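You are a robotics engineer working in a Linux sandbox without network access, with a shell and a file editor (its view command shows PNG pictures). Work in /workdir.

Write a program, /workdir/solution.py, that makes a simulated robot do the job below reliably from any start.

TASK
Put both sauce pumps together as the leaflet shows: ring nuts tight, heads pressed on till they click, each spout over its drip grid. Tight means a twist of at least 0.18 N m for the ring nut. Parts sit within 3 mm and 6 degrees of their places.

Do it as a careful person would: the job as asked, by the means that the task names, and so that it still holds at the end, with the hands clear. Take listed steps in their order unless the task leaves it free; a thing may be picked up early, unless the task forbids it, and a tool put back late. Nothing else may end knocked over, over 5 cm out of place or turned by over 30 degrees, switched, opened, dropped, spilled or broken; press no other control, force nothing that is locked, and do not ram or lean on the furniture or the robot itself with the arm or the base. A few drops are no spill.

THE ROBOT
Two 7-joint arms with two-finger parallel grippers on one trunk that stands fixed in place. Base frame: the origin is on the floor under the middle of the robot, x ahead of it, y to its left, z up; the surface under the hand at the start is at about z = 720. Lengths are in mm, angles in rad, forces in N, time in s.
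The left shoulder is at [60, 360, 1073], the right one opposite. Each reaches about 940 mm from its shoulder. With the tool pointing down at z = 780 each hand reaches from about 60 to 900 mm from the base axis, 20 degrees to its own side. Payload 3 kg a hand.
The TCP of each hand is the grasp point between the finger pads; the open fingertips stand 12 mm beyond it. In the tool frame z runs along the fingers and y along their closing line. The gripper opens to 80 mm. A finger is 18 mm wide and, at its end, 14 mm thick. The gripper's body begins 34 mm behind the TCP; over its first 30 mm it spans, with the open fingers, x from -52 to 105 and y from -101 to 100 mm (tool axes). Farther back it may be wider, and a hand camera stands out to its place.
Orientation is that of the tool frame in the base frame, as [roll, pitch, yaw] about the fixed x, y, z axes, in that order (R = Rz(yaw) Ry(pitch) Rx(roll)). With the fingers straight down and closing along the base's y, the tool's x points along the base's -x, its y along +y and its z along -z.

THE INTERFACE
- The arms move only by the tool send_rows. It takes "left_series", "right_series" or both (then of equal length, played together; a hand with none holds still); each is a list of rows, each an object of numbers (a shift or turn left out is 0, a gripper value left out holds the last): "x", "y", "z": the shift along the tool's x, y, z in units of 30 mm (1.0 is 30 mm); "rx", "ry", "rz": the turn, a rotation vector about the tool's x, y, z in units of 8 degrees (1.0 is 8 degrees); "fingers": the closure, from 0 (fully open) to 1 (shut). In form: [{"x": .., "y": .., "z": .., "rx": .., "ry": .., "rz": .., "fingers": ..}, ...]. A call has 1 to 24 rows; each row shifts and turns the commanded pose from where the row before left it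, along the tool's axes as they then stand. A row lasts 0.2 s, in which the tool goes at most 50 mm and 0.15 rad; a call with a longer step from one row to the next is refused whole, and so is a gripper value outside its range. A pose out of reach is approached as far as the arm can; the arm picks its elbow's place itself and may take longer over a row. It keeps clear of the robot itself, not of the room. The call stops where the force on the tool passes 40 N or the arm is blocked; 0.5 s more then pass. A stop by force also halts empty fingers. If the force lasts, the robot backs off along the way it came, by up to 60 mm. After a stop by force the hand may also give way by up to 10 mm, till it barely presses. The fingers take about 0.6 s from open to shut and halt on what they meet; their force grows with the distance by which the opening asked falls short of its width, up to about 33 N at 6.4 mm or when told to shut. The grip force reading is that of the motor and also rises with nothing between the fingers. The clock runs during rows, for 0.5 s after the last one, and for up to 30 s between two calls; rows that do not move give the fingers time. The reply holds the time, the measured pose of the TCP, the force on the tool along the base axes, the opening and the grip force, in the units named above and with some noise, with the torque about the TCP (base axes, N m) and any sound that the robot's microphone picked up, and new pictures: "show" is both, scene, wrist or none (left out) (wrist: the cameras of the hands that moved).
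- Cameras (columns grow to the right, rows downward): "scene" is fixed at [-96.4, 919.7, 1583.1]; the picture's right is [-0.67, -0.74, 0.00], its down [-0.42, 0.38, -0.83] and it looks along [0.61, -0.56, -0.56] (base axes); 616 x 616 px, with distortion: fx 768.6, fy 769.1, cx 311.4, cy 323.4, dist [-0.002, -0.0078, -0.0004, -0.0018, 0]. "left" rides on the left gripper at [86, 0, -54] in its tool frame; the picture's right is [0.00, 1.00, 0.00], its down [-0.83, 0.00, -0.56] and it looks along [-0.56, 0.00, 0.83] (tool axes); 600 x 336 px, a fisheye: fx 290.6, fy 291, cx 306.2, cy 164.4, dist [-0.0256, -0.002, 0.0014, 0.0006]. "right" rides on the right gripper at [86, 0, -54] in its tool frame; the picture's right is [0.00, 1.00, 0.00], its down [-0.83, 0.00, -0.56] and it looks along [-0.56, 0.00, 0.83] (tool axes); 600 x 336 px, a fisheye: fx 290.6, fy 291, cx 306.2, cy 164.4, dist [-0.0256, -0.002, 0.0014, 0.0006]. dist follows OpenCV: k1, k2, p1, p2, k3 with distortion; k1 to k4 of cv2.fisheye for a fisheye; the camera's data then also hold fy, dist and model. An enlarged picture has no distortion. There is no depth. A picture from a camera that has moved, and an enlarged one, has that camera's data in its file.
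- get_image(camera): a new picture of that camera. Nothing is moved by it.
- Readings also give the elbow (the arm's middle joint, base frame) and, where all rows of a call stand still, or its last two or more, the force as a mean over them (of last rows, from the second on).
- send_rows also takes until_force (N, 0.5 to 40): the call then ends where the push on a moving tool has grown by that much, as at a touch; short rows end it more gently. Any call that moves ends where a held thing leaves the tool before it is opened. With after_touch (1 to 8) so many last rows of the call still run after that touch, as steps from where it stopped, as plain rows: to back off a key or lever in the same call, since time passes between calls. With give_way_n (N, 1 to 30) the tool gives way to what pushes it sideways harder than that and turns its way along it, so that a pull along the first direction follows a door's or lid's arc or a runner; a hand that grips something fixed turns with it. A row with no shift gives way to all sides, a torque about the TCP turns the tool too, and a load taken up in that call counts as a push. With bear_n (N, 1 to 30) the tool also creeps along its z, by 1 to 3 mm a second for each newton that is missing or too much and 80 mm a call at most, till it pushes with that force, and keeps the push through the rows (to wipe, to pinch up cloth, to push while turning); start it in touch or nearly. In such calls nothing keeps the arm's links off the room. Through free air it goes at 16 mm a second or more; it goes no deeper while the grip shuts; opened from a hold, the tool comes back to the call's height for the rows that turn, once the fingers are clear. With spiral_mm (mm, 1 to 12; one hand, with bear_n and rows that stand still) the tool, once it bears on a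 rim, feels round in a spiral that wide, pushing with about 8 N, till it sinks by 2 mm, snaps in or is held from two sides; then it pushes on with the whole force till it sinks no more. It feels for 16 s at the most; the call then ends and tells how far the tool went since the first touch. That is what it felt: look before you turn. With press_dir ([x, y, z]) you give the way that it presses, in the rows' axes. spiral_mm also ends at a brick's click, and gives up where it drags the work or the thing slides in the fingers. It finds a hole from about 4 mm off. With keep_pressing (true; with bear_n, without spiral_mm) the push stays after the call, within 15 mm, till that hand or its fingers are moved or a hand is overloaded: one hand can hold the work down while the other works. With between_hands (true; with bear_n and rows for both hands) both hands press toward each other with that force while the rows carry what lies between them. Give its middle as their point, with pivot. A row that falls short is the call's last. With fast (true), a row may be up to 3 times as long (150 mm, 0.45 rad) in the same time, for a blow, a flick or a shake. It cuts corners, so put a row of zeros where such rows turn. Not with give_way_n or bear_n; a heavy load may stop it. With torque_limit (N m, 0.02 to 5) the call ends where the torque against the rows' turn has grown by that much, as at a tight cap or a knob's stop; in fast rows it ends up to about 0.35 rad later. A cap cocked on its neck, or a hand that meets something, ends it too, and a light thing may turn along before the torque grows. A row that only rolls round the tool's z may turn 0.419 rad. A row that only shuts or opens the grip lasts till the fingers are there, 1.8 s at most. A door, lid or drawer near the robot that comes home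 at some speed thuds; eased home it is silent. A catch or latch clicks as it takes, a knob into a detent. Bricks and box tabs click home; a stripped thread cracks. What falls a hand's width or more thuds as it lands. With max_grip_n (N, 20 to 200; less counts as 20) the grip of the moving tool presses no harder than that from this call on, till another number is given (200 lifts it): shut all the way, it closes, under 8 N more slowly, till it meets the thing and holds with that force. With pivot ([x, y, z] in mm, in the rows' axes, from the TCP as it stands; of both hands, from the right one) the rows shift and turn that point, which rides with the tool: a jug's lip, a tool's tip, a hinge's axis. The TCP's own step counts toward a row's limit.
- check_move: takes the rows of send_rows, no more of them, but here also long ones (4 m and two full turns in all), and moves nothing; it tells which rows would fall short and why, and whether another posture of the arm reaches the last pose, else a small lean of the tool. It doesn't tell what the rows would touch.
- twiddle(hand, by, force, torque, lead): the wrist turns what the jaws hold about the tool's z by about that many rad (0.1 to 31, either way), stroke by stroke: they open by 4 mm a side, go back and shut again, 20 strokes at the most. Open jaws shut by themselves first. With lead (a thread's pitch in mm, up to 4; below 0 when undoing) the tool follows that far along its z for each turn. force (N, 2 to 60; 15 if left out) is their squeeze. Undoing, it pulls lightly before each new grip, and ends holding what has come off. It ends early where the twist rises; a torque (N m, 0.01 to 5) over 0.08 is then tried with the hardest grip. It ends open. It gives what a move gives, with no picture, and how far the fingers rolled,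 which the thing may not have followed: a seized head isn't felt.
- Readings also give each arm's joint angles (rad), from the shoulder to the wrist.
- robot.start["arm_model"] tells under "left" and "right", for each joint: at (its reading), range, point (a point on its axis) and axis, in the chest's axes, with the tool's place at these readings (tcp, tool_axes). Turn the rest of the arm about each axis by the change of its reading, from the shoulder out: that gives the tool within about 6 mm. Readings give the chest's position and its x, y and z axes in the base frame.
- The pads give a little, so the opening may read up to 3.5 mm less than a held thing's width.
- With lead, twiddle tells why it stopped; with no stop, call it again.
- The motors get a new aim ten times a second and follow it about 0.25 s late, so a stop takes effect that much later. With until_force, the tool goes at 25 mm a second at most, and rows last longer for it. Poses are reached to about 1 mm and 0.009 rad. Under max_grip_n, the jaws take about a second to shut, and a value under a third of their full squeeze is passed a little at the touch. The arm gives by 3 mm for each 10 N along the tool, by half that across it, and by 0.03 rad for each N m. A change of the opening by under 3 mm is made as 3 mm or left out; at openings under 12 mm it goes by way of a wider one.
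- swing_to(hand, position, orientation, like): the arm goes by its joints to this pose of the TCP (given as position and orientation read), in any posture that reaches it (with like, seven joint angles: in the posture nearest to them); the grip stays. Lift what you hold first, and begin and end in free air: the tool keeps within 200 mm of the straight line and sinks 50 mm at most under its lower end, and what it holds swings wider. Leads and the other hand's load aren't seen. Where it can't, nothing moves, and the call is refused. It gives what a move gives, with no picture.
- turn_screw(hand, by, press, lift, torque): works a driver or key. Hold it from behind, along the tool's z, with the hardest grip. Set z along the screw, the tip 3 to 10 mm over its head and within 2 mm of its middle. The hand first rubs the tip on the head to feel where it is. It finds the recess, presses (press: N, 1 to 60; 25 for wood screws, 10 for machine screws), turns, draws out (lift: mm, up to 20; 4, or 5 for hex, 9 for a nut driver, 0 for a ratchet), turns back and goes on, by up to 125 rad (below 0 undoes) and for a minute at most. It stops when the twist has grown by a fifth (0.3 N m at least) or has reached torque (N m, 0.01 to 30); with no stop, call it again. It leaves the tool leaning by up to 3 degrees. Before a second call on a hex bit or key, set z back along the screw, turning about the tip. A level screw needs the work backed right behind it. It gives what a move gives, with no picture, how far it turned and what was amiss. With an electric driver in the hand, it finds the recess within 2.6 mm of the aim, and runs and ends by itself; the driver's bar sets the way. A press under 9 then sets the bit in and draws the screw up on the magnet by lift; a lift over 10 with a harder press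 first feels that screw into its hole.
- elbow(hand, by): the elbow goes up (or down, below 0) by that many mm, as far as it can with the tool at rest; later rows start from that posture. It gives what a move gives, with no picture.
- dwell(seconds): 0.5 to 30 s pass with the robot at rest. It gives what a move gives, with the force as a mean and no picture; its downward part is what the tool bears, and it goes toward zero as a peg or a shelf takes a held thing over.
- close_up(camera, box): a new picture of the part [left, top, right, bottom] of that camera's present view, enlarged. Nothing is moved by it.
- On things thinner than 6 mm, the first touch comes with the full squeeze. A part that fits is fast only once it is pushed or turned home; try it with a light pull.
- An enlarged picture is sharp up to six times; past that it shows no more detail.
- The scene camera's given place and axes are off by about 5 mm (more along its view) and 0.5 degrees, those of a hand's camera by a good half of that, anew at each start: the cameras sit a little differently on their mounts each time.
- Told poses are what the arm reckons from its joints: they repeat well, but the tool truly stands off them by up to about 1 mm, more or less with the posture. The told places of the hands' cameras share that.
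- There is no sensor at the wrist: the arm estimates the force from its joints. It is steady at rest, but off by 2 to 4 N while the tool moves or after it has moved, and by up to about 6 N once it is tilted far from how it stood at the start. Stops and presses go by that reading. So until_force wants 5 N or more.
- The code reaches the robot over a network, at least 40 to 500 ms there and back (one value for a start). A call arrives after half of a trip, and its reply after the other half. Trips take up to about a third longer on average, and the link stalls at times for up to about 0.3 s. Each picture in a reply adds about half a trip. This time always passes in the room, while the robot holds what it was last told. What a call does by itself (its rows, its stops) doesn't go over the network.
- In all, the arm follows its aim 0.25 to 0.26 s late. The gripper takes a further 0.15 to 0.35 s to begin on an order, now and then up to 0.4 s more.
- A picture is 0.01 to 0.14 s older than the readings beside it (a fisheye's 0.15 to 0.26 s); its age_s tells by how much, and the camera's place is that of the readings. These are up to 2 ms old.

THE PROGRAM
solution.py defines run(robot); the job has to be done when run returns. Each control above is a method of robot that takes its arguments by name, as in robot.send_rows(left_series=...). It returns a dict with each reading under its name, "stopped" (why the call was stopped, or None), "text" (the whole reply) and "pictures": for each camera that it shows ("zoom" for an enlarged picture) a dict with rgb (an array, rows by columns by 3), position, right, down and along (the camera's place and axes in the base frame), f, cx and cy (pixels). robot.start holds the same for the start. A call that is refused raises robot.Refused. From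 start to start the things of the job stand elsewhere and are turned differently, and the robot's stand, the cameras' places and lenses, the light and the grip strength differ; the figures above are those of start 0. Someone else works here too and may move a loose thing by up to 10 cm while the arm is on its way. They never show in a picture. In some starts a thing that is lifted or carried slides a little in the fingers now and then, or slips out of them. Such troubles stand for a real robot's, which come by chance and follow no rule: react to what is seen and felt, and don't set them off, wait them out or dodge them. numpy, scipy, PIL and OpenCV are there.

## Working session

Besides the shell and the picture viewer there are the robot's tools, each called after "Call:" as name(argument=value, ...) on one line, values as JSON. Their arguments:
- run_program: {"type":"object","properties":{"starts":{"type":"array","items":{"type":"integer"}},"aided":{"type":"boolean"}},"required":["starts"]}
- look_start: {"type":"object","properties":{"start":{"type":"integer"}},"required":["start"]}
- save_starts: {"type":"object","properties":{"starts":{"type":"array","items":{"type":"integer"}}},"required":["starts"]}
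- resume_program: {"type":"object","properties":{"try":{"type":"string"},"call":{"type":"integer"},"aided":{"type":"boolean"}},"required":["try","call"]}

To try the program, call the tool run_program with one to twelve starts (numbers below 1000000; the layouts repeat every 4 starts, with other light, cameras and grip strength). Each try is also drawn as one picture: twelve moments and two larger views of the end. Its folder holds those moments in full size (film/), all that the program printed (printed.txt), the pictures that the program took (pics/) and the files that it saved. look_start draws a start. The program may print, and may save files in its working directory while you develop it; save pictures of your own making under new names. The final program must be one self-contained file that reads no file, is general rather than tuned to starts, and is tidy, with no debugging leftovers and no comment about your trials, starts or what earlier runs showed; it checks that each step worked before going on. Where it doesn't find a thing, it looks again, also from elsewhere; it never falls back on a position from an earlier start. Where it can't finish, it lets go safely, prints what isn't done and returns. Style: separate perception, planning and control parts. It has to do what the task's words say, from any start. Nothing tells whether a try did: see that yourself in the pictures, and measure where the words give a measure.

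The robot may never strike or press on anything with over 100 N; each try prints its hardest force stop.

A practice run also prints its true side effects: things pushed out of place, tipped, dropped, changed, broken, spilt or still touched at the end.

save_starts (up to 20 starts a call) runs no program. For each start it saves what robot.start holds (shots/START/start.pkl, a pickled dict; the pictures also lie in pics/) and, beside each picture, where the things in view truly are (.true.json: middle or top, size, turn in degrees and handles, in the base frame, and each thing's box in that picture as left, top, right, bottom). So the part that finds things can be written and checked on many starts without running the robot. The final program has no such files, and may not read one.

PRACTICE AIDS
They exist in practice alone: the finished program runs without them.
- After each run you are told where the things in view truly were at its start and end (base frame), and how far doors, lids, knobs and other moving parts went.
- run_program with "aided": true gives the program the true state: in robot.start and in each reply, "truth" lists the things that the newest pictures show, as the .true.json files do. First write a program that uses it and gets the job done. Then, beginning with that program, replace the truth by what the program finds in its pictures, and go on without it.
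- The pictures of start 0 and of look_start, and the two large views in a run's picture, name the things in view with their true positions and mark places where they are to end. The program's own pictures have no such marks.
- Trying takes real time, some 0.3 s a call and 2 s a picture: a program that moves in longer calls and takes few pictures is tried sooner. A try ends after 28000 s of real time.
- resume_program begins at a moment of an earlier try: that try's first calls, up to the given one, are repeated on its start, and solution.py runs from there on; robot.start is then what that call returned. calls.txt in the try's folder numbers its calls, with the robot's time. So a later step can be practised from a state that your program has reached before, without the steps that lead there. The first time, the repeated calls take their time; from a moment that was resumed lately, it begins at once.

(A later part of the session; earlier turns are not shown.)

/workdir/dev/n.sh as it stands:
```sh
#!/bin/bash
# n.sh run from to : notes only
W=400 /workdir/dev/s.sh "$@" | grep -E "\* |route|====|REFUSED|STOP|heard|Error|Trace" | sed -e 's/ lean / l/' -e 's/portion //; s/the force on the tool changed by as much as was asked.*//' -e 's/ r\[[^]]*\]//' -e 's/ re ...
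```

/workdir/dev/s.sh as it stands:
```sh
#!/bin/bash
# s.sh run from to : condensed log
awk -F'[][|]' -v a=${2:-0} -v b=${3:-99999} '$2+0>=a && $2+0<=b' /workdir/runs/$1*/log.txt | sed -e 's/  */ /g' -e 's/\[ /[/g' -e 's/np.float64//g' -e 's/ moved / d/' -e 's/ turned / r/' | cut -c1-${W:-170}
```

View /workdir/dev/m.png

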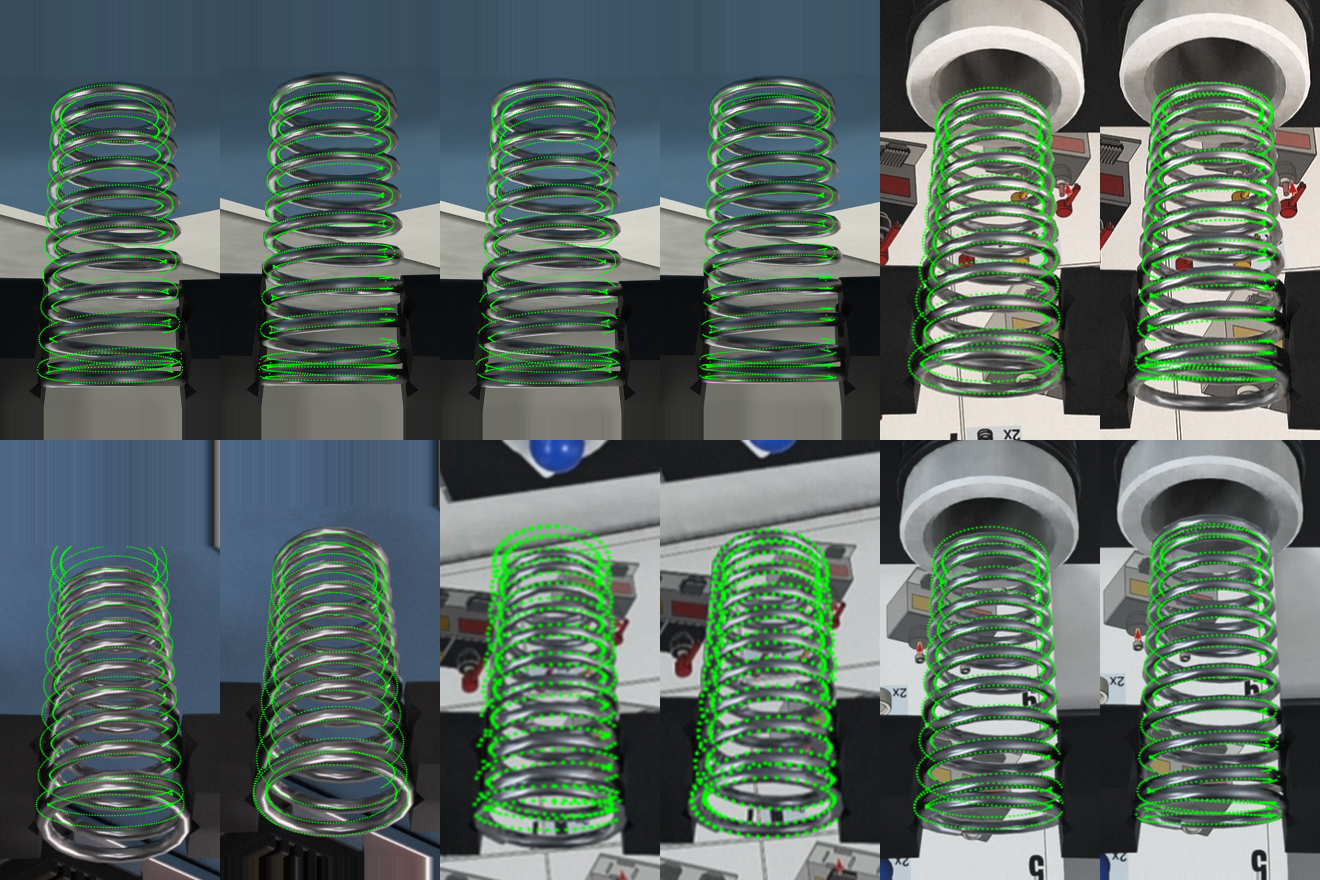

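```bash
cd /workdir && for r in 019_start0 019_start2; do dev/n.sh $r 660 999 | grep -E "stroke|torques|lowered|SETBACK|offset|review|datum|clicked|heard|route" | awk '/stroke/{gsub(/\[|\]/," "); printf "%s:%s/%s%s ", $4,$7,$10,($11=="None"?"":"S"); next} {print}' | cut -c1-400; done
```

```text
[680|791] * lowered plunger False short 0.0 [-0.4 1.6 2.7]
[686|796] * datum barrel 0.40 at [796. 128.8 762. ] d[-0.3 0.2 0.3] l0.0 o0686_9
[686|796] * review yellow plunger 0.88 at [797. 128.9 817. ] d[0.9 0.2 -2. ] l0.6 o0686_0
[686|796] * offset [1.5 -0.2 -2. ] across 0.9 along 2.3 angle 0.5
[686|796] route ring nut left cost 1.1 tilt -0 yaw -30->-17 to [791. 244. 838.]
[716|831] * lowered ring nut False short -3.1 [2.8 0.4 0.8]
0:5./0.09 1:-1.9/0.05 2:1./0.17 [733|861] * torques [0.2 0.16 0.13 0.14]
3:-0.8/0.03 4:-0.9/0.22 [749|886] * torques [0.18 0.19 0.19 0.17]
5:-0.9/0.19 [760|901] * torques [0.21 0.19 0.22 0.13]
6:0.8/0.12 7:0./0.08 8:-0.3/0.05 9:-0.5/0.13 10:-0.2/0.03 11:1.1/-0.04S [804|973] * torques [0.45 0.68 0.75 0.77]
[810|978] * datum lid 0.91 at [792.3 243.4 809.3] d[1.5 -1. -1.4] l0.1 o0810_9
[810|978] * review ring nut 0.72 at [793.5 243.4 829.2] d[1.2 0.1 -1.7] l0.3 o0810_0
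[810|978] * offset [1. 0.1 -1.7] across 0.9 along 1.7 angle 0.4
[810|978] route ring nut left cost 2.3 tilt -0 yaw -50->-17 to [796. 129. 840.]
[838|1011] * lowered ring nut True short -0.9 [1.5 0.5 1.9]
0:0.2/0.06 1:1./0.13 2:-1.3/0.02 3:0.4/0.1 4:0.7/0.12 5:-1./0.17 [872|1072] * torques [0.05 0.05 0.07 0.01]
6:0.1/0.11 7:1.1/0.01 8:-0.1/-0.01 9:0.8/0.07 10:-0.8/0.08 11:1.1/0.06 12:0.9/0.11S [920|1155] * torques [0.45 0.76 0.78 0.87]
[926|1161] * datum lid 0.93 at [799.1 129. 809.6] d[2.2 1.2 0.4] l0.1 o0926_9
[926|1161] * review ring nut 0.80 at [799.2 127. 829.1] d[0.1 -2. -2. ] l0.4 o0926_0
[926|1161] * offset [0.1 -1.8 -2. ] across 0.6 along 2.6 angle 0.5
[926|1161] route collar right cost inf tilt -50 yaw -0->-177 to [790. 245. 858.]
[926|1161] * SETBACK there is no way to bring the collar to its place
[926|1161] route collar right cost inf tilt -50 yaw -0->-177 to [790. 245. 858.]
[926|1161] * SETBACK there is no way to bring the collar to its place
[926|1161] route collar right cost inf tilt -50 yaw -0->-177 to [790. 245. 858.]
[926|1161] * SETBACK there is no way to bring the collar to its place
[926|1161] route collar right cost inf tilt -50 yaw -0->-177 to [790. 245. 858.]
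[926|1161] * SETBACK there is no way to bring the collar to its place
[926|1161] route collar right cost inf tilt -50 yaw -0->-177 to [790. 245. 858.]
[926|1161] * SETBACK there is no way to bring the collar to its place
[926|1161] route collar right cost inf tilt -50 yaw -0->-177 to [790. 245. 858.]
[926|1161] * SETBACK there is no way to bring the collar to its place
[926|1161] route collar right cost inf tilt -50 yaw -0->-177 to [790. 245. 858.]
[926|1161] * SETBACK there is no way to bring the collar to its place
[926|1161] route collar right cost inf tilt -50 yaw -0->-177 to [790. 245. 858.]
[926|1161] * SETBACK there is no way to bring the collar to its place
[661|884] * datum lid 0.89 at [863.1 237. 807.9] d[0.3 0. -0.1] l0.0 o0661_9
[661|884] * review ring nut 0.74 at [863.6 236.6 828.9] d[0.5 -0.4 -0.5] l0.3 o0661_0
[661|884] * offset [0.4 -0.3 -0.5] across 0.0 along 0.7 angle 0.3
[661|884] route ring nut left cost 3.3 tilt 10 yaw -20->16 to [834. 124. 838.]
[691|923] * lowered ring nut False short -0.8 [1.4 0.1 6.5]
0:1.6/-0.15 1:-0.7/-0.12 2:0.6/-0.18 3:-0.4/-0.13 4:-0.5/-0.08 5:-0.1/-0.18 6:-1.4/-0.09 7:-1./-0.29 8:-1.9/-0.15 9:-0.4/0.07 10:-2.1/-0.21 11:-0.8/0.29 [752|1051] * torques [0.24 0.21 0.31 0.14]
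12:-1.3/-0.17S [760|1063] * torques [0.28 0.23 0.37 0.18]
[766|1070] * datum lid 0.84 at [833.9 124.8 808.1] d[-0.1 0.5 0.3] l0.0 o0766_9
[766|1070] * review ring nut 0.75 at [835. 124.7 829. ] d[1.1 -0.1 -0.6] l0.4 o0766_0
[766|1070] * offset [1. -0.2 -0.6] across 0.2 along 1.1 angle 0.4
[766|1070] route collar left cost 1.2 tilt 20 yaw 0->-34 to [862. 236. 856.]
[801|1114] * lowered collar True short -0.7 [0. 0.3 -0.6]
[807|1120] * datum ring nut 0.80 at [863. 236.9 829.3] d[0.7 0.5 -0.5] l0.0 o0807_9
[807|1120] * review collar 0.92 at [862.4 237.4 855.5] d[-0.6 0.5 0.2] l0.6 o0807_0
[807|1120] * offset [-0.7 0.6 0.2] across 0.4 along -0.8 angle 0.6
[807|1120] route collar left cost 2.1 tilt 20 yaw 30->6 to [833. 126. 856.]
[835|1157] * lowered collar True short -0.7 [0.3 0.1 -2.7]
[841|1163] * datum ring nut 0.76 at [833.7 124.4 829.4] d[0.7 -1.2 -0.4] l0.0 o0841_9
[841|1163] * review collar 0.92 at [833.9 124. 855.4] d[0.2 -0.4 0. ] l0.4 o0841_0
[841|1163] * offset [0.1 -0.4 0. ] across 0.4 along 0.0 angle 0.4
[841|1163] route red head left cost 2.8 tilt -20 yaw -10->-144 to [862. 238. 888.]
[871|1202] * lowered head True short 2.7 [-0.1 1.1 1.4]
[874|1207] * clicked True -7.8685001497059375
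[881|1214] * datum ring nut 0.61 at [862.9 236.7 829.4] d[0.7 0.2 -0.4] l0.0 o0881_9
[881|1214] * review red head 0.83 at [862.9 236.8 882.3] d[-0.1 0.1 1.9] l0.5 o0881_0
[881|1214] * offset [-0.2 0.3 1.9] across 1.0 along -1.7 angle 6.0
[885|1220] * datum ring nut 0.52 at [862.7 236.3 829.5] d[0.5 -0.1 -0.2] l0.0 o0885_1
[885|1220] * review red head 0.84 at [864.6 236.7 879.1] d[1.8 0.4 -1.4] l2.6 o0885_2
[885|1220] * offset [0.7 0.9 -1.5] across 0.6 along 1.8 angle 5.2
[890|1225] * datum ring nut 0.70 at [863.5 236.7 829.1] d[1.3 0.2 -0.7] l0.0 o0890_3
[890|1225] * review red head 0.68 at [865.8 233.7 879.3] d[2.2 -2.9 -0.8] l0.5 o0890_4
[890|1225] * offset [2. -3. -0.8] across 1.7 along 3.2 angle 5.6
[890|1225] * SETBACK the red head is not seen at its place
[902|1249] * clicked False -9.568500149705983
[909|1256] * datum ring nut 0.57 at [863. 236.5 829.4] d[0.8 0. -0.4] l0.0 o0909_5
[909|1256] * review red head 0.77 at [862.2 236. 880.8] d[-0.9 -0.4 0.4] l2.0 o0909_6
[909|1256] * offset [-0.9 -1.3 0.4] across 1.6 along 0.4 angle 2.0
[909|1256] route yellow head left cost 1.2 tilt 15 yaw -54->6 to [834. 124. 888.]
[935|1290] * lowered head True short 2.5 [-0.1 1.4 0. ]
[938|1295] * clicked True -8.402627940401885
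[945|1303] * datum ring nut 0.75 at [834.4 124.5 829. ] d[1.5 -1.1 -0.8] l0.0 o0945_5
[945|1303] * review yellow head 0.71 at [836. 124.3 880.4] d[1.5 -0.2 0.4] l0.7 o0945_6
[945|1303] * offset [1.5 0.2 0.4] across 1.3 along 0.9 angle 0.8
```

```bash
cd /workdir && wc -l src/* && cat src/a_geometry.py src/b_models.py
```

```text
  264 src/a_geometry.py
  159 src/b_models.py
  234 src/c_vision.py
  314 src/d_scene.py
  364 src/e_planning.py
  165 src/f_control.py
  168 src/g_bench.py
  243 src/h_job.py
 1911 total
import functools
import itertools
import math
from collections import namedtuple
from dataclasses import dataclass

import cv2
import numpy as np
from scipy import ndimage
from scipy.spatial.transform import Rotation

# ======================================================================================
# GEOMETRY
# ======================================================================================

UP = np.array([0.0, 0.0, 1.0])


def unit(vector):
    return vector / (np.sqrt(np.einsum("...i,...i", vector, vector))[..., None] + 1e-12)


def rotation(vector):
    """The matrix of a rotation vector (rad)."""
    return Rotation.from_rotvec(vector).as_matrix()


def rotation_vector(matrix):
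    return Rotation.from_matrix(matrix).as_rotvec()


def about(axis, degrees):
    """The matrix of a turn about the x, y or z axis."""
    return rotation(np.eye(3)["xyz".index(axis)] * math.radians(degrees))


def wrap(degrees, period=360.0):
    return (degrees + period / 2) % period - period / 2


def swing(source, target):
    """The smallest rotation that takes one direction to another."""
    axis = np.cross(source, target)
    return rotation(unit(axis) * math.atan2(np.linalg.norm(axis), np.dot(source, target)))


class Pose:
    """A rigid placement: position p and rotation matrix R."""

    def __init__(self, p=(0, 0, 0), R=None):
        self.p = np.array(p, float)
        self.R = np.eye(3) if R is None else np.array(R, float)

    def __matmul__(self, other):
        return Pose(self.p + self.R @ other.p, self.R @ other.R)

    def inverse(self):
        return Pose(-self.R.T @ self.p, self.R.T)

    def apply(self, points):
        return np.asarray(points, float) @ self.R.T + self.p

    def local(self, points):
        return (np.asarray(points, float) - self.p) @ self.R

    def shifted(self, shift):
        return Pose(self.p + shift, self.R)

    def raised(self, height):
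        return self.shifted(UP * height)

    def turned(self, matrix, pivot):
        return Pose(pivot + matrix @ (self.p - pivot), matrix @ self.R)

    def towards(self, other, share):
        turn = rotation_vector(self.R.T @ other.R)
        return Pose(self.p + share * (other.p - self.p), self.R @ rotation(share * turn))

    def distance(self, other):
        return float(np.linalg.norm(self.p - other.p))

    def angle(self, other):
        return math.degrees(np.linalg.norm(rotation_vector(self.R.T @ other.R)))

    @property
    def axis(self):
        return self.R[:, 2]

    @property
    def yaw(self):
        return math.degrees(math.atan2(self.R[1, 0], self.R[0, 0]))

    @property
    def lean(self):
        return math.degrees(math.acos(np.clip(self.R[2, 2], -1, 1)))


class Box:
    """A solid block, given by its spans along x, y and z."""

    def __init__(self, x, y, z):
        self.low, self.high = np.sort(np.array([x, y, z], float), axis=1).T

    def distance(self, points):
        beyond = np.maximum(self.low - points, points - self.high)
        return np.linalg.norm(np.maximum(beyond, 0), axis=-1) + np.minimum(beyond.max(-1), 0)

    def blocks(self, points, rays):
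        """Whether the rays from the points pass through the solid."""
        rays = np.where(np.abs(rays) < 1e-9, 1e-9, rays)
        a, b = (self.low + 0.1 - points) / rays, (self.high - 0.1 - points) / rays
        return np.maximum(a, b).min(-1) > np.maximum(np.minimum(a, b).max(-1), 0) + 0.1

    def skin(self, spacing):
        ticks = [np.linspace(a, b, int((b - a) / spacing) + 2) for a, b in zip(self.low, self.high)]
        grid = np.stack(np.meshgrid(*ticks), -1).reshape(-1, 3)
        return grid[self.distance(grid) > -1e-6]


class Tube:
    """A solid or bored cylinder along z."""

    def __init__(self, radius, z, bore=0.0):
        self.radius, self.z, self.bore = radius, z, bore

    def distance(self, points):
        side = np.hypot(points[..., 0], points[..., 1]) - self.radius
        end = np.maximum(self.z[0] - points[..., 2], points[..., 2] - self.z[1])
        return np.hypot(np.maximum(side, 0), np.maximum(end, 0)) + np.minimum(np.maximum(side, end), 0)

    def blocks(self, points, rays):
        climb = np.where(np.abs(rays[:, 2]) < 1e-9, 1e-9, rays[:, 2])
        a, b = (self.z[0] + 0.1 - points[:, 2]) / climb, (self.z[1] - 0.1 - points[:, 2]) / climb
        first, last = np.maximum(np.minimum(a, b), 0), np.maximum(a, b)
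        offset, flat = points[:, :2], rays[:, :2]
        speed = (flat ** 2).sum(1) + 1e-12
        nearest = -(offset * flat).sum(1) / speed
        miss = (offset ** 2).sum(1) - nearest ** 2 * speed

        def within(radius):
            half = np.sqrt(np.maximum(radius ** 2 - miss, 0) / speed)
            return np.maximum(np.minimum(last, nearest + half) - np.maximum(first, nearest - half), 0)

        return within(self.radius - 0.1) - within(self.bore + 0.1 if self.bore else 0) > 0.1

    def skin(self, spacing):
        heights = np.linspace(*self.z, int((self.z[1] - self.z[0]) / spacing) + 2)
        hoops = [(self.radius, z) for z in heights]
        hoops += [(r, z) for z in self.z for r in np.arange(self.bore, self.radius - 1, spacing)]
        points = []
        for radius, z in hoops:
            count = int(2 * math.pi * radius / spacing) + (6 if radius else 1)
            angles = np.arange(count) * 2 * math.pi / count
            points.append(np.c_[radius * np.cos(angles), radius * np.sin(angles), np.full(count, z)])
        return np.vstack(points)


def along_line(start, end, spacing, weight):
    """Rows of a point, a tangent and a weight."""
    length = math.dist(start, end)
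    count = max(int(length / spacing), 1)
    rows = np.empty((count, 7))
    rows[:, :3] = start + (np.arange(count)[:, None] + 0.5) / count * (end - start)
    rows[:, 3:6], rows[:, 6] = (end - start) / length, weight
    return rows


def along_ring(centre, radius, u, v, spacing, weight):
    count = max(int(2 * math.pi * radius / spacing), 12)
    angles = np.arange(count)[:, None] * 2 * math.pi / count
    cos, sin = np.cos(angles), np.sin(angles)
    return np.hstack([centre + radius * (cos * u + sin * v), cos * v - sin * u, np.full((count, 1), weight)])


def along_helix(radius, z, turns, spacing, weight):
    length = 2 * math.pi * radius * (turns[1] - turns[0])
    count = int(length / spacing)
    angles, heights = 2 * math.pi * np.linspace(*turns, count), np.linspace(*z, count)
    cos, sin, same = np.cos(angles), np.sin(angles), np.ones(count)
    return np.c_[radius * cos, radius * sin, heights, -sin, cos, same * (z[1] - z[0]) / length, same * weight]


class Shape:
    """A rigid body: the solids that it fills and the edges that a camera sees of it."""

    def __init__(self, solids):
        self.solids = solids
        self.rings, self.walls, self.lines, self.spheres, self.wires = [], [], [], [], []
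        self._skins, self._fixed_edges = {}, {}
        corners = self.skin(10.0)
        self.middle, self.height = (corners.min(0) + corners.max(0)) / 2, float(corners[:, 2].max())
        self.extent = float(np.linalg.norm(corners - self.middle, axis=1).max())

    def ring(self, radius, z, weight=1.0):
        self.rings.append((z * UP, radius, weight))
        return self

    def wall(self, radius, z, weight=1.0):
        self.walls.append((radius, z, weight))
        return self

    def line(self, start, end, weight=1.0):
        self.lines.append((np.array(start, float), np.array(end, float), weight))
        return self

    def loop(self, corners, weight=1.0):
        for start, end in zip(corners, corners[1:] + corners[:1]):
            self.line(start, end, weight)
        return self

    def rectangle(self, x, y, z, weight=1.0):
        return self.loop([(x[0], y[0], z), (x[1], y[0], z), (x[1], y[1], z), (x[0], y[1], z)], weight)

    def sphere(self, radius, z):
        self.spheres.append((z * UP, radius))
        return self

    def wire(self, radius, z, turns, weight=1.0, thickness=1.9):
        """A wire wound about the z axis, from one height and count of turns to another."""
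        self.wires.append((radius, z, turns, thickness, weight))
        return self

    def distance(self, points):
        return np.min([solid.distance(points) for solid in self.solids], axis=0)

    def blocks(self, points, eye):
        """Which of the points the body hides from the eye."""
        rays, offset = unit(eye - points), self.middle - eye
        if offset @ offset - ((rays @ offset) ** 2).max() > self.extent ** 2:
            return np.zeros(len(points), bool)
        return np.any([solid.blocks(points, rays) for solid in self.solids], axis=0)

    def skin(self, spacing=5.0):
        """Points on the body's outer surface."""
        if spacing not in self._skins:
            points = np.vstack([solid.skin(spacing) for solid in self.solids])
            self._skins[spacing] = points[self.distance(points) > -0.3]
        return self._skins[spacing]

    def edges(self, eye, spacing):
        """Points, tangents and weights of the edges, with the outlines as they fall for this eye."""
        spacing = 1.25 ** round(math.log(spacing, 1.25))
        if spacing not in self._fixed_edges:
            pieces = [along_ring(centre, radius, *np.eye(3)[:2], spacing, weight) for centre, radius, weight in self.rings]
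            pieces += [along_line(start, end, spacing, weight) for start, end, weight in self.lines]
            self._fixed_edges[spacing] = [np.vstack(pieces)] if pieces else []
        pieces = list(self._fixed_edges[spacing])
        for radius, z, weight in self.walls:
            spread = math.acos(min(radius / (math.hypot(*eye[:2]) + 1e-9), 1))
            for angle in math.atan2(eye[1], eye[0]) + np.array([-spread, spread]):
                foot = radius * np.array([math.cos(angle), math.sin(angle), 0])
                pieces.append(along_line(foot + z[0] * UP, foot + z[1] * UP, spacing, weight))
        for centre, radius in self.spheres:
            sight, share = unit(eye - centre), radius / np.linalg.norm(eye - centre)
            u = unit(np.cross(sight, [0.1, 1.0, 0.2]))
            pieces.append(along_ring(centre + sight * radius * share, radius * math.sqrt(1 - share ** 2),
                                     u, np.cross(sight, u), spacing, 1.0))
        for radius, z, turns, thickness, weight in self.wires:
            core = along_helix(radius, z, turns, spacing, weight)
            across = np.zeros_like(core)
            across[:, :3] = unit(np.cross(core[:, 3:6], eye - core[:, :3])) * thickness / 2
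            pieces += [core + across, core - across]
        edges = np.vstack(pieces)
        return edges[:, :3], edges[:, 3:6], edges[:, 6]


# ======================================================================================
# MODELS: the station, the parts and the hand. Each part's frame is under its middle.
# ======================================================================================

WELL_X, WELL_Y, STATION_TOP = 29.0, 58.0, 92.0
SEAT_X, APRON_TOP = -58.0, 8.0
LABEL_X, LABEL_Z = -29.2, 60.3


def station_shape():
    front, back, apron, half, wall = -29, 87, -87, 116, 9
    walls = [((front, front + wall), (-half, half)), ((back - wall, back), (-half, half)),
             ((front, back), (-wall, wall)), ((front, back), (half - wall, half)), ((front, back), (wall - half, -half))]
    shape = Shape([Box(x, y, (0, STATION_TOP)) for x, y in walls] + [Box((apron, back), (-half, half), (0, APRON_TOP))])
    shape.rectangle((front, back), (-half, half), STATION_TOP)
    shape.line((apron, -half, APRON_TOP), (apron, half, APRON_TOP), 0.5)
    for side in (-1, 1):
        shape.solids.append(Box((SEAT_X - 24, SEAT_X + 24), side * WELL_Y + np.array([-29, 29]), (APRON_TOP, 14)))
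        shape.rectangle((front + wall, back - wall), (side * wall, side * (half - wall)), STATION_TOP)
        shape.line((apron, side * half, APRON_TOP), (front, side * half, APRON_TOP), 0.5)
        shape.line((front, side * half, APRON_TOP), (front, side * half, STATION_TOP))
        shape.loop([(LABEL_X, side * WELL_Y + y, LABEL_Z + z) for y, z in ((-45, -20), (45, -20), (45, 20), (-45, 20))])
    return shape


def grid_shape():
    shape = Shape([Box((-20, 20), (-25, 25), (0, 15))]).rectangle((-20, 20), (-25, 25), 0.3)
    for x, y in itertools.product((-20, 20), (-25, 25)):
        shape.line((x, y, 0), (x, y, 15), 0.5).line((0, y, 15), (x, y, 15), 1.5)
    for y, side in itertools.product(np.linspace(-23.05, 23.05, 8), (-1, 1)):
        shape.line((20 * side, y - 1.95, 15), (20 * side, y + 1.95, 15))
        shape.line((-20, y + 1.95 * side, 15), (20, y + 1.95 * side, 15), 0.3)
    return shape


def lid_shape():
    shape = Shape([Box((-55, 55), (-55, 55), (7, 10)), Box((-48, 48), (-48, 48), (0, 7)),
                   Tube(20.6, (10, 29.5), 16.5), Tube(20.6, (29.5, 31), 18)])
    shape.rectangle((-55, 55), (-55, 55), 10).rectangle((-55, 55), (-55, 55), 7, 0.5)
    return shape.ring(20.6, 31, 0.5).ring(18, 31, 0.5).ring(16.5, 29.5).ring(20.6, 10, 0.5).wall(20.6, (10, 19), 0.5)


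def barrel_shape():
    shape = Shape([Tube(14.7, (0, 1.3)), Tube(16, (1.3, 80), 12.85), Tube(19.5, (80, 90.5), 12.85),
                   Tube(18.5, (90.5, 92), 14.35)])
    shape.ring(16, 1.3).wall(16, (1.3, 80)).ring(19.5, 80).wall(19.5, (80, 91))
    return shape.ring(19.5, 91).ring(18.5, 92, 0.5).ring(14.35, 92, 0.5).ring(12.85, 90.5)


def ball_shape():
    return Shape([Tube(5.6, (2.4, 13.6))]).sphere(7.9, 8)


def spring_shape():
    shape = Shape([Tube(11.7, (0, 47), 10.2), Tube(10.1, (47, 50), 10)]).wall(11.75, (3, 46))
    for z in range(8, 44, 5):
        shape.ring(11.75, z, 0.15)
    return shape.wire(11, (48.7, 48.7), (0, 1)).ring(11.8, 0.7)


def coil_shape(phase):
    """The spring's wire, for one of the ways in which the spring may be turned."""
    shape = Shape([Tube(9, (0, 46))]).wire(11, (1, 1), (0, 1), 3).wire(11, (49, 49), (0, 1), 3)
    return shape.wire(11, (1, 49), (phase, phase + 9))


def plunger_shape():
    shape = Shape([Tube(12.5, (0, 11.5)), Tube(6, (11.5, 76.5)), Tube(4.5, (76.5, 78))])
    shape.ring(12.5, 0.4).ring(12.5, 11.5).wall(12.5, (0.4, 11.5)).ring(6, 11.5, 0.5).wall(6, (11.5, 76.5))
    return shape.ring(6, 76.5).ring(4.5, 78, 0.5)


def nut_shape():
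    shape = Shape([Tube(26, (0, 24.5), 6.45), Tube(24.5, (24.5, 26), 7.55)]).ring(26, 0).wall(26, (0, 24.5))
    return shape.ring(26, 24.5).ring(24.5, 26, 0.5).ring(7.55, 26).ring(6.45, 24.9)


def collar_shape():
    shape = Shape([Tube(11, (0, 10.8), 6.35), Tube(10.8, (10.8, 12), 7.55)]).ring(11, 0.3).wall(11, (0.3, 11.7))
    return shape.ring(11, 11.8).ring(7.55, 12, 0.5).ring(6.35, 10.8)


def head_shape():
    shape = Shape([Tube(19, (0, 24.5)), Tube(17.5, (24.5, 26)), Box((0, 94), (-6, 6), (10, 20))])
    shape.ring(19, 0).wall(19, (0, 24.5)).ring(19, 24.5, 0.5).ring(17.5, 26, 0.5)
    return shape.rectangle((0, 94), (-6, 6), 19.5).rectangle((0, 94), (-6, 6), 10.5)


def cross_of(x, y, z):
    return (x, 0, z), (-x, 0, z), (0, y, z), (0, -y, z)


@dataclass(eq=False)
class Kind:
    name: str
    shape: Shape
    tint: str           # its colour
    core: tuple         # points of it that show that colour from all sides
    period: int = 0     # the turn (degrees) after which it looks the same; 0 if it is round
    stand: float = 0    # how high above the mat it waits
    sure: float = 0.48  # the match of its edges above which it counts as seen
    floor: float = 0    # how far down on it the fingertips reach
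    ledge: float = 9    # how far from a fingertip's middle that depth is measured
    widths: tuple = ()  # what the fingers span along its y and, if it has flat sides, along its x
    stroke: int = 0     # the turn (degrees) by which a hand screws it down at a time
    looks: tuple = ()   # finer shapes, of which one shows it as it is seen from close by


SAUCE_TINTS = ("red", "yellow")
STATION = Kind("station", station_shape(), "sauce", period=360,
               core=tuple((LABEL_X, y, LABEL_Z + z) for y in (-92, 92, -24, 24) for z in (13, -13)))
GRID = Kind("drip grid", grid_shape(), "dark", cross_of(13, 17, 8), period=180, floor=4.5, widths=(50, 40))
LID = Kind("lid", lid_shape(), "dark", tuple(itertools.product((-44, 44, 0), (-44, 44), [9])), period=90,
           floor=12, widths=(41.2,))
BARREL = Kind("barrel", barrel_shape(), "not mat", (*cross_of(14, 14, 84), *cross_of(11, 11, 12)), floor=81.5, widths=(39,))
BALL = Kind("ball", ball_shape(), "blue", ((0, 0, 8),), stand=7, floor=4.5, ledge=2, widths=(16,))
SPRING = Kind("spring", spring_shape(), "busy", ((0, 0, 25), (0, 0, 10), (0, 0, 40)), sure=0.35, floor=32, widths=(24,),
              looks=tuple(coil_shape(phase / 8) for phase in range(8)))
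NUT = Kind("ring nut", nut_shape(), "dark", cross_of(18, 18, 13), sure=0.55, floor=15, ledge=0, widths=(52,), stroke=80)
COLLAR = Kind("portion collar", collar_shape(), "light", cross_of(9, 9, 11), sure=0.55, floor=2.5, widths=(22,))
PLUNGERS = {tint: Kind(tint + " plunger", plunger_shape(), tint, ((0, 0, 6), (0, 0, 40), (0, 0, 70)), floor=54, widths=(12,))
            for tint in SAUCE_TINTS}
HEADS = {tint: Kind(tint + " head", head_shape(), tint, ((80, 0, 15), (45, 0, 15), *cross_of(13, 13, 13)), period=360,
                    floor=5, widths=(38,)) for tint in SAUCE_TINTS}
INVENTORY = [(LID, 2), (BARREL, 2), (NUT, 2), (GRID, 2)] + [(kind, 1) for kind in (*HEADS.values(), *PLUNGERS.values())]
INVENTORY += [(BALL, 2), (COLLAR, 2), (SPRING, 2)]
TALLEST_PART = 92.0
TOP_COIL = Shape([Tube(10.1, (47, 50), 10)]).wire(11, (48.7, 48.7), (0, 1))
THREAD_PITCH = 3.0

FINGERTIP, FINGER_HALF_WIDTH, FULL_OPENING = 12.0, 9.0, 80.0
LENS = np.array([86.0, 0.0, -54.0])


@functools.lru_cache(maxsize=None)
def finger_shape(opening):
    """Both fingers in the tool's frame."""
    inner, across = opening / 2, (-FINGER_HALF_WIDTH, FINGER_HALF_WIDTH)
    return Shape([box for side in (-1, 1) for box in (
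        Box(across, (side * inner, side * (inner + 15)), (-9, FINGERTIP)),
        Box((-10.5, 10.5), (side * (inner + 3), side * (inner + 27)), (-34, -9)))])


def pad_shape(opening):
    """The edges of the finger pads that their own camera sees best."""
    shape = Shape([Box((-1, 1), (-1, 1), (20, 22))])
    for side in (-1, 1):
        inner, outer, back, rim = side * (opening / 2 + np.array([2.5, 7.0, 5.9, 9.2]))
        shape.line((9, rim, -6), (9, rim, 6)).line((8, back, -9), (-6, back, -9))
        shape.line((9, inner, 8), (9, outer, 8)).line((-9, inner, -6.6), (-9, outer, -6.6))
    return shape


PALM = Shape([Box((-18, 18), (-102, 102), (-50, -34)), Box((-25, 25), (-102, 102), (-75, -50)),
              Box((-32, 32), (-102, 102), (-105, -75)),
              Box((-52, -30), (-16, 16), (-85, -45)), Box((28, 80), (-12, 12), (-100, -70)),
              Box((74, 112), (-14, 14), (-84, -58)), Box((82, 101), (-14, 14), (-58, -47)), Tube(48, (-200, -105))])
```

```bash
cd /workdir && cat src/c_vision.py
```

```text
# ======================================================================================
# PERCEPTION 1: pictures, and fitting shapes to their edges
# ======================================================================================


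class Body:
    """Something with a shape and a pose."""

    def __init__(self, shape, pose):
        self.shape, self.pose = shape, pose

    @property
    def middle(self):
        return self.pose.apply(self.shape.middle)


def sample(image, pixels):
    """The image's values at an array of (column, row) places, interpolated."""
    flat = pixels.reshape(-1, 2).astype(np.float32)
    padded = np.zeros((-(-max(len(flat), 1) // 1024) * 1024, 2), np.float32)
    padded[:len(flat)] = flat
    values = cv2.remap(image, padded.reshape(-1, 1024, 2), None, cv2.INTER_LINEAR, borderMode=cv2.BORDER_REPLICATE)
    return values.reshape(len(padded), -1)[:len(flat)].reshape(pixels.shape[:-1] + image.shape[2:])


def camera_pose(picture):
    axes = np.array([picture["right"], picture["down"], picture["along"]], float).T
    return Pose(picture["position"], Rotation.from_matrix(axes).as_matrix())


class View:
    """A hand camera's enlarged picture and how points of the room fall in it.

    tool and opening are the hand's at that time; mount is the camera's offset from its told pose,
    in the tool's frame, shared by all views of that camera."""

    def __init__(self, picture, tool, opening, mount):
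        self.rgb = np.asarray(picture["rgb"])
        self.lens = tool.inverse() @ camera_pose(picture)
        self.tool, self.mount, self.fingers = tool, mount, [Body(finger_shape(round(opening)), tool)]
        self.focal, self.centre = picture["f"], np.array([picture["cx"], picture["cy"]], float)
        self.size = np.array(self.rgb.shape[1::-1])
        self.tone = cv2.GaussianBlur(np.sqrt(self.rgb.astype(np.float32) / 255 + 0.01), (0, 0), 0.9)
        dx, dy = (cv2.Sobel(self.tone, cv2.CV_32F, *order, scale=0.125) for order in ((1, 0), (0, 1)))
        self.slant = cv2.GaussianBlur(np.dstack([(dx * dx - dy * dy).mean(2), 2 * (dx * dy).mean(2)]), (0, 0), 0.8)
        self.faint = max(3 * math.sqrt(np.percentile(np.linalg.norm(self.slant, axis=2), 35)), 0.003)
        self._fields, self._tints = {}, None

    @property
    def camera(self):
        return self.tool @ self.mount @ self.lens

    def project(self, points):
        local = self.camera.local(points)
        return self.centre + self.focal * local[..., :2] / np.maximum(local[..., 2:], 1.0)

    def inside(self, pixels, margin=3):
        columns, rows = pixels[..., 0], pixels[..., 1]
        return (columns >= margin) & (rows >= margin) & (columns < self.size[0] - margin) & (rows < self.size[1] - margin)

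    def scale(self, point):
        """Pixels to the millimetre at a point."""
        return self.focal / np.linalg.norm(point - self.camera.p)

    def sees(self, points, bodies):
        """Which of the points lie in the picture and behind none of the bodies."""
        eye = self.camera.p
        seen = self.inside(self.project(points))
        for body in list(bodies) + self.fingers:
            if seen.any():
                seen[seen] = ~body.shape.blocks(body.pose.local(points[seen]), body.pose.local(eye))
        return seen

    def edges(self, body, others, spacing):
        """The body's visible edge points, with their tangents and weights."""
        points, tangents, weights = body.shape.edges(body.pose.local(self.camera.p), spacing)
        points, tangents = body.pose.apply(points), tangents @ body.pose.R.T
        seen = self.sees(points, [body] + [other for other in others if other is not body])
        return points[seen], tangents[seen], weights[seen]

    def exposure(self, body, others):
        """The share of the body's edges on the camera's side that show in the picture."""
        eye = body.pose.local(self.camera.p)
        points = body.shape.edges(eye, 3.0)[0]
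        facing = body.pose.apply(points[~body.shape.blocks(points, eye)])
        return self.sees(facing, [other for other in others if other is not body]).mean()

    def normals(self, points, tangents):
        along = unit(self.project(points + 0.1 * tangents) - self.project(points))
        return np.stack([-along[..., 1], along[..., 0]], -1)

    def tint(self, name):
        """A map of the pixels that show the named colour."""
        if self._tints is None:
            red, green, blue = cv2.GaussianBlur(self.rgb, (0, 0), 1.0).astype(np.float32).transpose(2, 0, 1) + 8
            light = (red + green + blue) / 3
            mat = (blue > 1.25 * red) & (green > 1.12 * red) & (blue < 1.45 * green) & (light > 45)
            level = np.median(light[mat]) if mat.mean() > 0.03 else 0.6 * np.percentile(light, 90)
            grey = (blue < 1.25 * red) & (red < 1.35 * blue)
            sharp = (np.linalg.norm(self.slant, axis=2) > 0.012 ** 2).astype(np.float32)
            tints = {"mat": mat, "dark": (grey | (light < 40)) & (light < level), "not mat": ~mat,
                     "light": light > 1.25 * level, "blue": (blue > 1.45 * green) & (blue > 1.6 * red),
                     "red": (red > 1.7 * green) & (red > 1.6 * blue) & (green < 1.35 * blue),
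                     "yellow": (green > 1.5 * blue) & (green > 0.6 * red) & (red > green),
                     "busy": cv2.GaussianBlur(sharp, (0, 0), 3) > 0.45}
            tints["sauce"] = tints["red"] | tints["yellow"]
            tints["gaudy"] = ~mat & (np.maximum(red, green) > 1.35 * blue)
            self._tints = {key: mask.astype(np.uint8) for key, mask in tints.items()}
        return self._tints[name]

    def field(self, blur):
        """The direction of the edges at each pixel, as a doubled angle; faint edges give short vectors."""
        blur = max(round(blur * 2) / 2, 0.5)
        if blur not in self._fields:
            field = self.slant / (np.linalg.norm(self.slant, axis=2, keepdims=True) + self.faint ** 2)
            self._fields[blur] = cv2.GaussianBlur(field, (0, 0), blur) * math.sqrt(1 + (blur / 2.5) ** 2)
        return self._fields[blur]

    def agreement(self, points, tangents, shifts, blur):
        """For each shift of the edge points, how well each lies on an edge of its own direction."""
        normals = self.normals(points, tangents)
        doubled = np.c_[normals[:, 0] ** 2 - normals[:, 1] ** 2, 2 * normals[:, 0] * normals[:, 1]]
        pixels = self.project(points + shifts[:, None])
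        return np.einsum("sij,ij->si", sample(self.field(blur), pixels), doubled) * self.inside(pixels)

    def nearest_edges(self, pixels, normals, reach):
        """Along each normal, the offset of the likeliest edge within reach, and its strength (0 to 1)."""
        steps = np.arange(-math.ceil(reach) - 2, math.ceil(reach) + 2.1, 0.5)
        line = pixels[:, None] + steps[:, None] * normals[:, None]
        sideways = (normals[:, ::-1] * [1.5, -1.5])[:, None]
        tones = sum(sample(self.tone, line + k * sideways) for k in (-1, 0, 1)) / 3
        slope = np.sqrt(((tones[:, 2:] - tones[:, :-2]) ** 2).mean(-1))
        before, here, after, steps = slope[:, :-2], slope[:, 1:-1], slope[:, 2:], steps[2:-2]
        strength = here ** 2 / (here ** 2 + self.faint ** 2) * ((here >= before) & (here > after))
        best = np.argmax(strength * here ** 0.25 * np.exp(-(steps / reach) ** 2), axis=1)
        pick = np.arange(len(pixels)), best
        curve = np.minimum(before[pick] - 2 * here[pick] + after[pick], -1e-9)
        return steps[best] + 0.25 * np.clip((before[pick] - after[pick]) / curve, -2, 2), strength[pick]

    def misfit(self, body, others, reach):
        """The body's edge points, how far (mm) and which way each lies from the picture's edge, and how surely."""
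        points, tangents, weights = self.edges(body, others, max(4 / self.scale(body.middle), 0.6))
        if len(points) < 8:
            return np.zeros((0, 3)), np.zeros(0), np.zeros((0, 3)), np.zeros(0)
        pixels, normals = self.project(points), self.normals(points, tangents)
        slopes = np.stack([((self.project(points + 0.1 * e) - pixels) * normals).sum(1) for e in np.eye(3)], 1) / 0.1
        scale = np.linalg.norm(slopes, axis=1)
        reach_px = max(reach * np.median(scale), 1.5)
        offsets, strength = self.nearest_edges(pixels, normals, reach_px)
        trust = strength / (1 + (offsets / (0.4 * reach_px)) ** 2)
        return points, offsets / scale, slopes / scale[:, None], 0.2 * weights * trust / (0.1 ** 2 + (0.5 / scale) ** 2)


def tint_share(views, name, points, bodies=None):
    """For each point, the share of the views of it that show the named colour there (-1 if there is none)."""
    votes, count = np.zeros(len(points)), np.zeros(len(points))
    for view in views:
        pixels = view.project(points)
        seen = view.inside(pixels) if bodies is None else view.sees(points, bodies)
        votes += sample(view.tint(name), pixels) * seen
        count += seen
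    return np.where(count > 0, votes / np.maximum(count, 1), -1)


def leverage(points, directions, origin):
    """How a small shift and turn about origin move the points along the directions."""
    return np.c_[directions, np.cross(points - origin, directions)]


def nudged(pose, step, origin=None):
    return pose.turned(rotation(step[3:]), pose.p if origin is None else origin).shifted(step[:3])


def offset_from(anchor, pose):
    return np.r_[pose.p - anchor.p, rotation_vector(pose.R @ anchor.R.T)]


def stiffness(shifts, turns, axes=np.eye(3)):
    """The prior of a pose that may be off by these shifts (mm) and turns (degrees) in the given axes."""
    frame = np.kron(np.eye(2), axes)
    return frame @ np.diag(1 / np.r_[shifts, np.radians(turns)] ** 2) @ frame.T


def refine(body, views, others, prior, anchor=None, pivot=None, reaches=(1.2, 0.8, 0.5, 0.35, 0.3)):
    """Moves the body onto the edges in the views; the prior holds its point at pivot near the anchor."""
    anchor = anchor or body.pose
    handle = Pose(np.zeros(3) if pivot is None else anchor.local(pivot))
    for reach in reaches:
        origin = (body.pose @ handle).p
        matrix, pull = prior.copy(), -prior @ offset_from(anchor @ handle, body.pose @ handle)
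        for view in views:
            points, gaps, directions, precision = view.misfit(body, others, reach)
            rows = leverage(points, directions, origin)
            matrix += rows.T @ (rows * precision[:, None])
            pull += rows.T @ (gaps * precision)
        body.pose = nudged(body.pose, np.linalg.solve(matrix, pull), origin)


def lattice(*spans, step):
    """All shifts within the half spans along x, y and z."""
    ticks = [np.arange(-int(span / step), int(span / step) + 1) * step for span in spans]
    return np.stack(np.meshgrid(*ticks), -1).reshape(-1, 3)


def edge_scores(body, views, others, shifts, tolerance):
    """For each shift of the body, the mean agreement (up to 1) of its edges with the views."""
    total, weight = np.zeros(len(shifts)), 10.0
    for view in views:
        scale = view.scale(body.middle)
        points, tangents, weights = view.edges(body, others, max(5 / scale, 1.5))
        if len(points) >= 8:
            keep = slice(None, None, len(points) // (160 if len(shifts) > 1 else 1000) + 1)
            total += view.agreement(points[keep], tangents[keep], shifts, 0.5 * tolerance * scale) @ weights[keep]
            weight += weights[keep].sum()
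    return total / weight


def match(body, views, others):
    """How well the views bear out the body's pose."""
    return float(edge_scores(body, views, others, np.zeros((1, 3)), 0.3)[0])


def search(body, views, others, shifts, tolerance, turns=(np.eye(3),), pivot=None):
    """Puts the body at the best of the given shifts and turns, and returns its score."""
    pivot = body.pose.p if pivot is None else pivot
    trials = []
    for turn in turns:
        trial = Body(body.shape, body.pose.turned(turn, pivot))
        scores = edge_scores(trial, views, [other for other in others if other is not body], shifts, tolerance)
        trials.append((scores.max(), trial.pose.shifted(shifts[scores.argmax()])))
    score, body.pose = max(trials, key=lambda trial: trial[0])
    return float(score)
```

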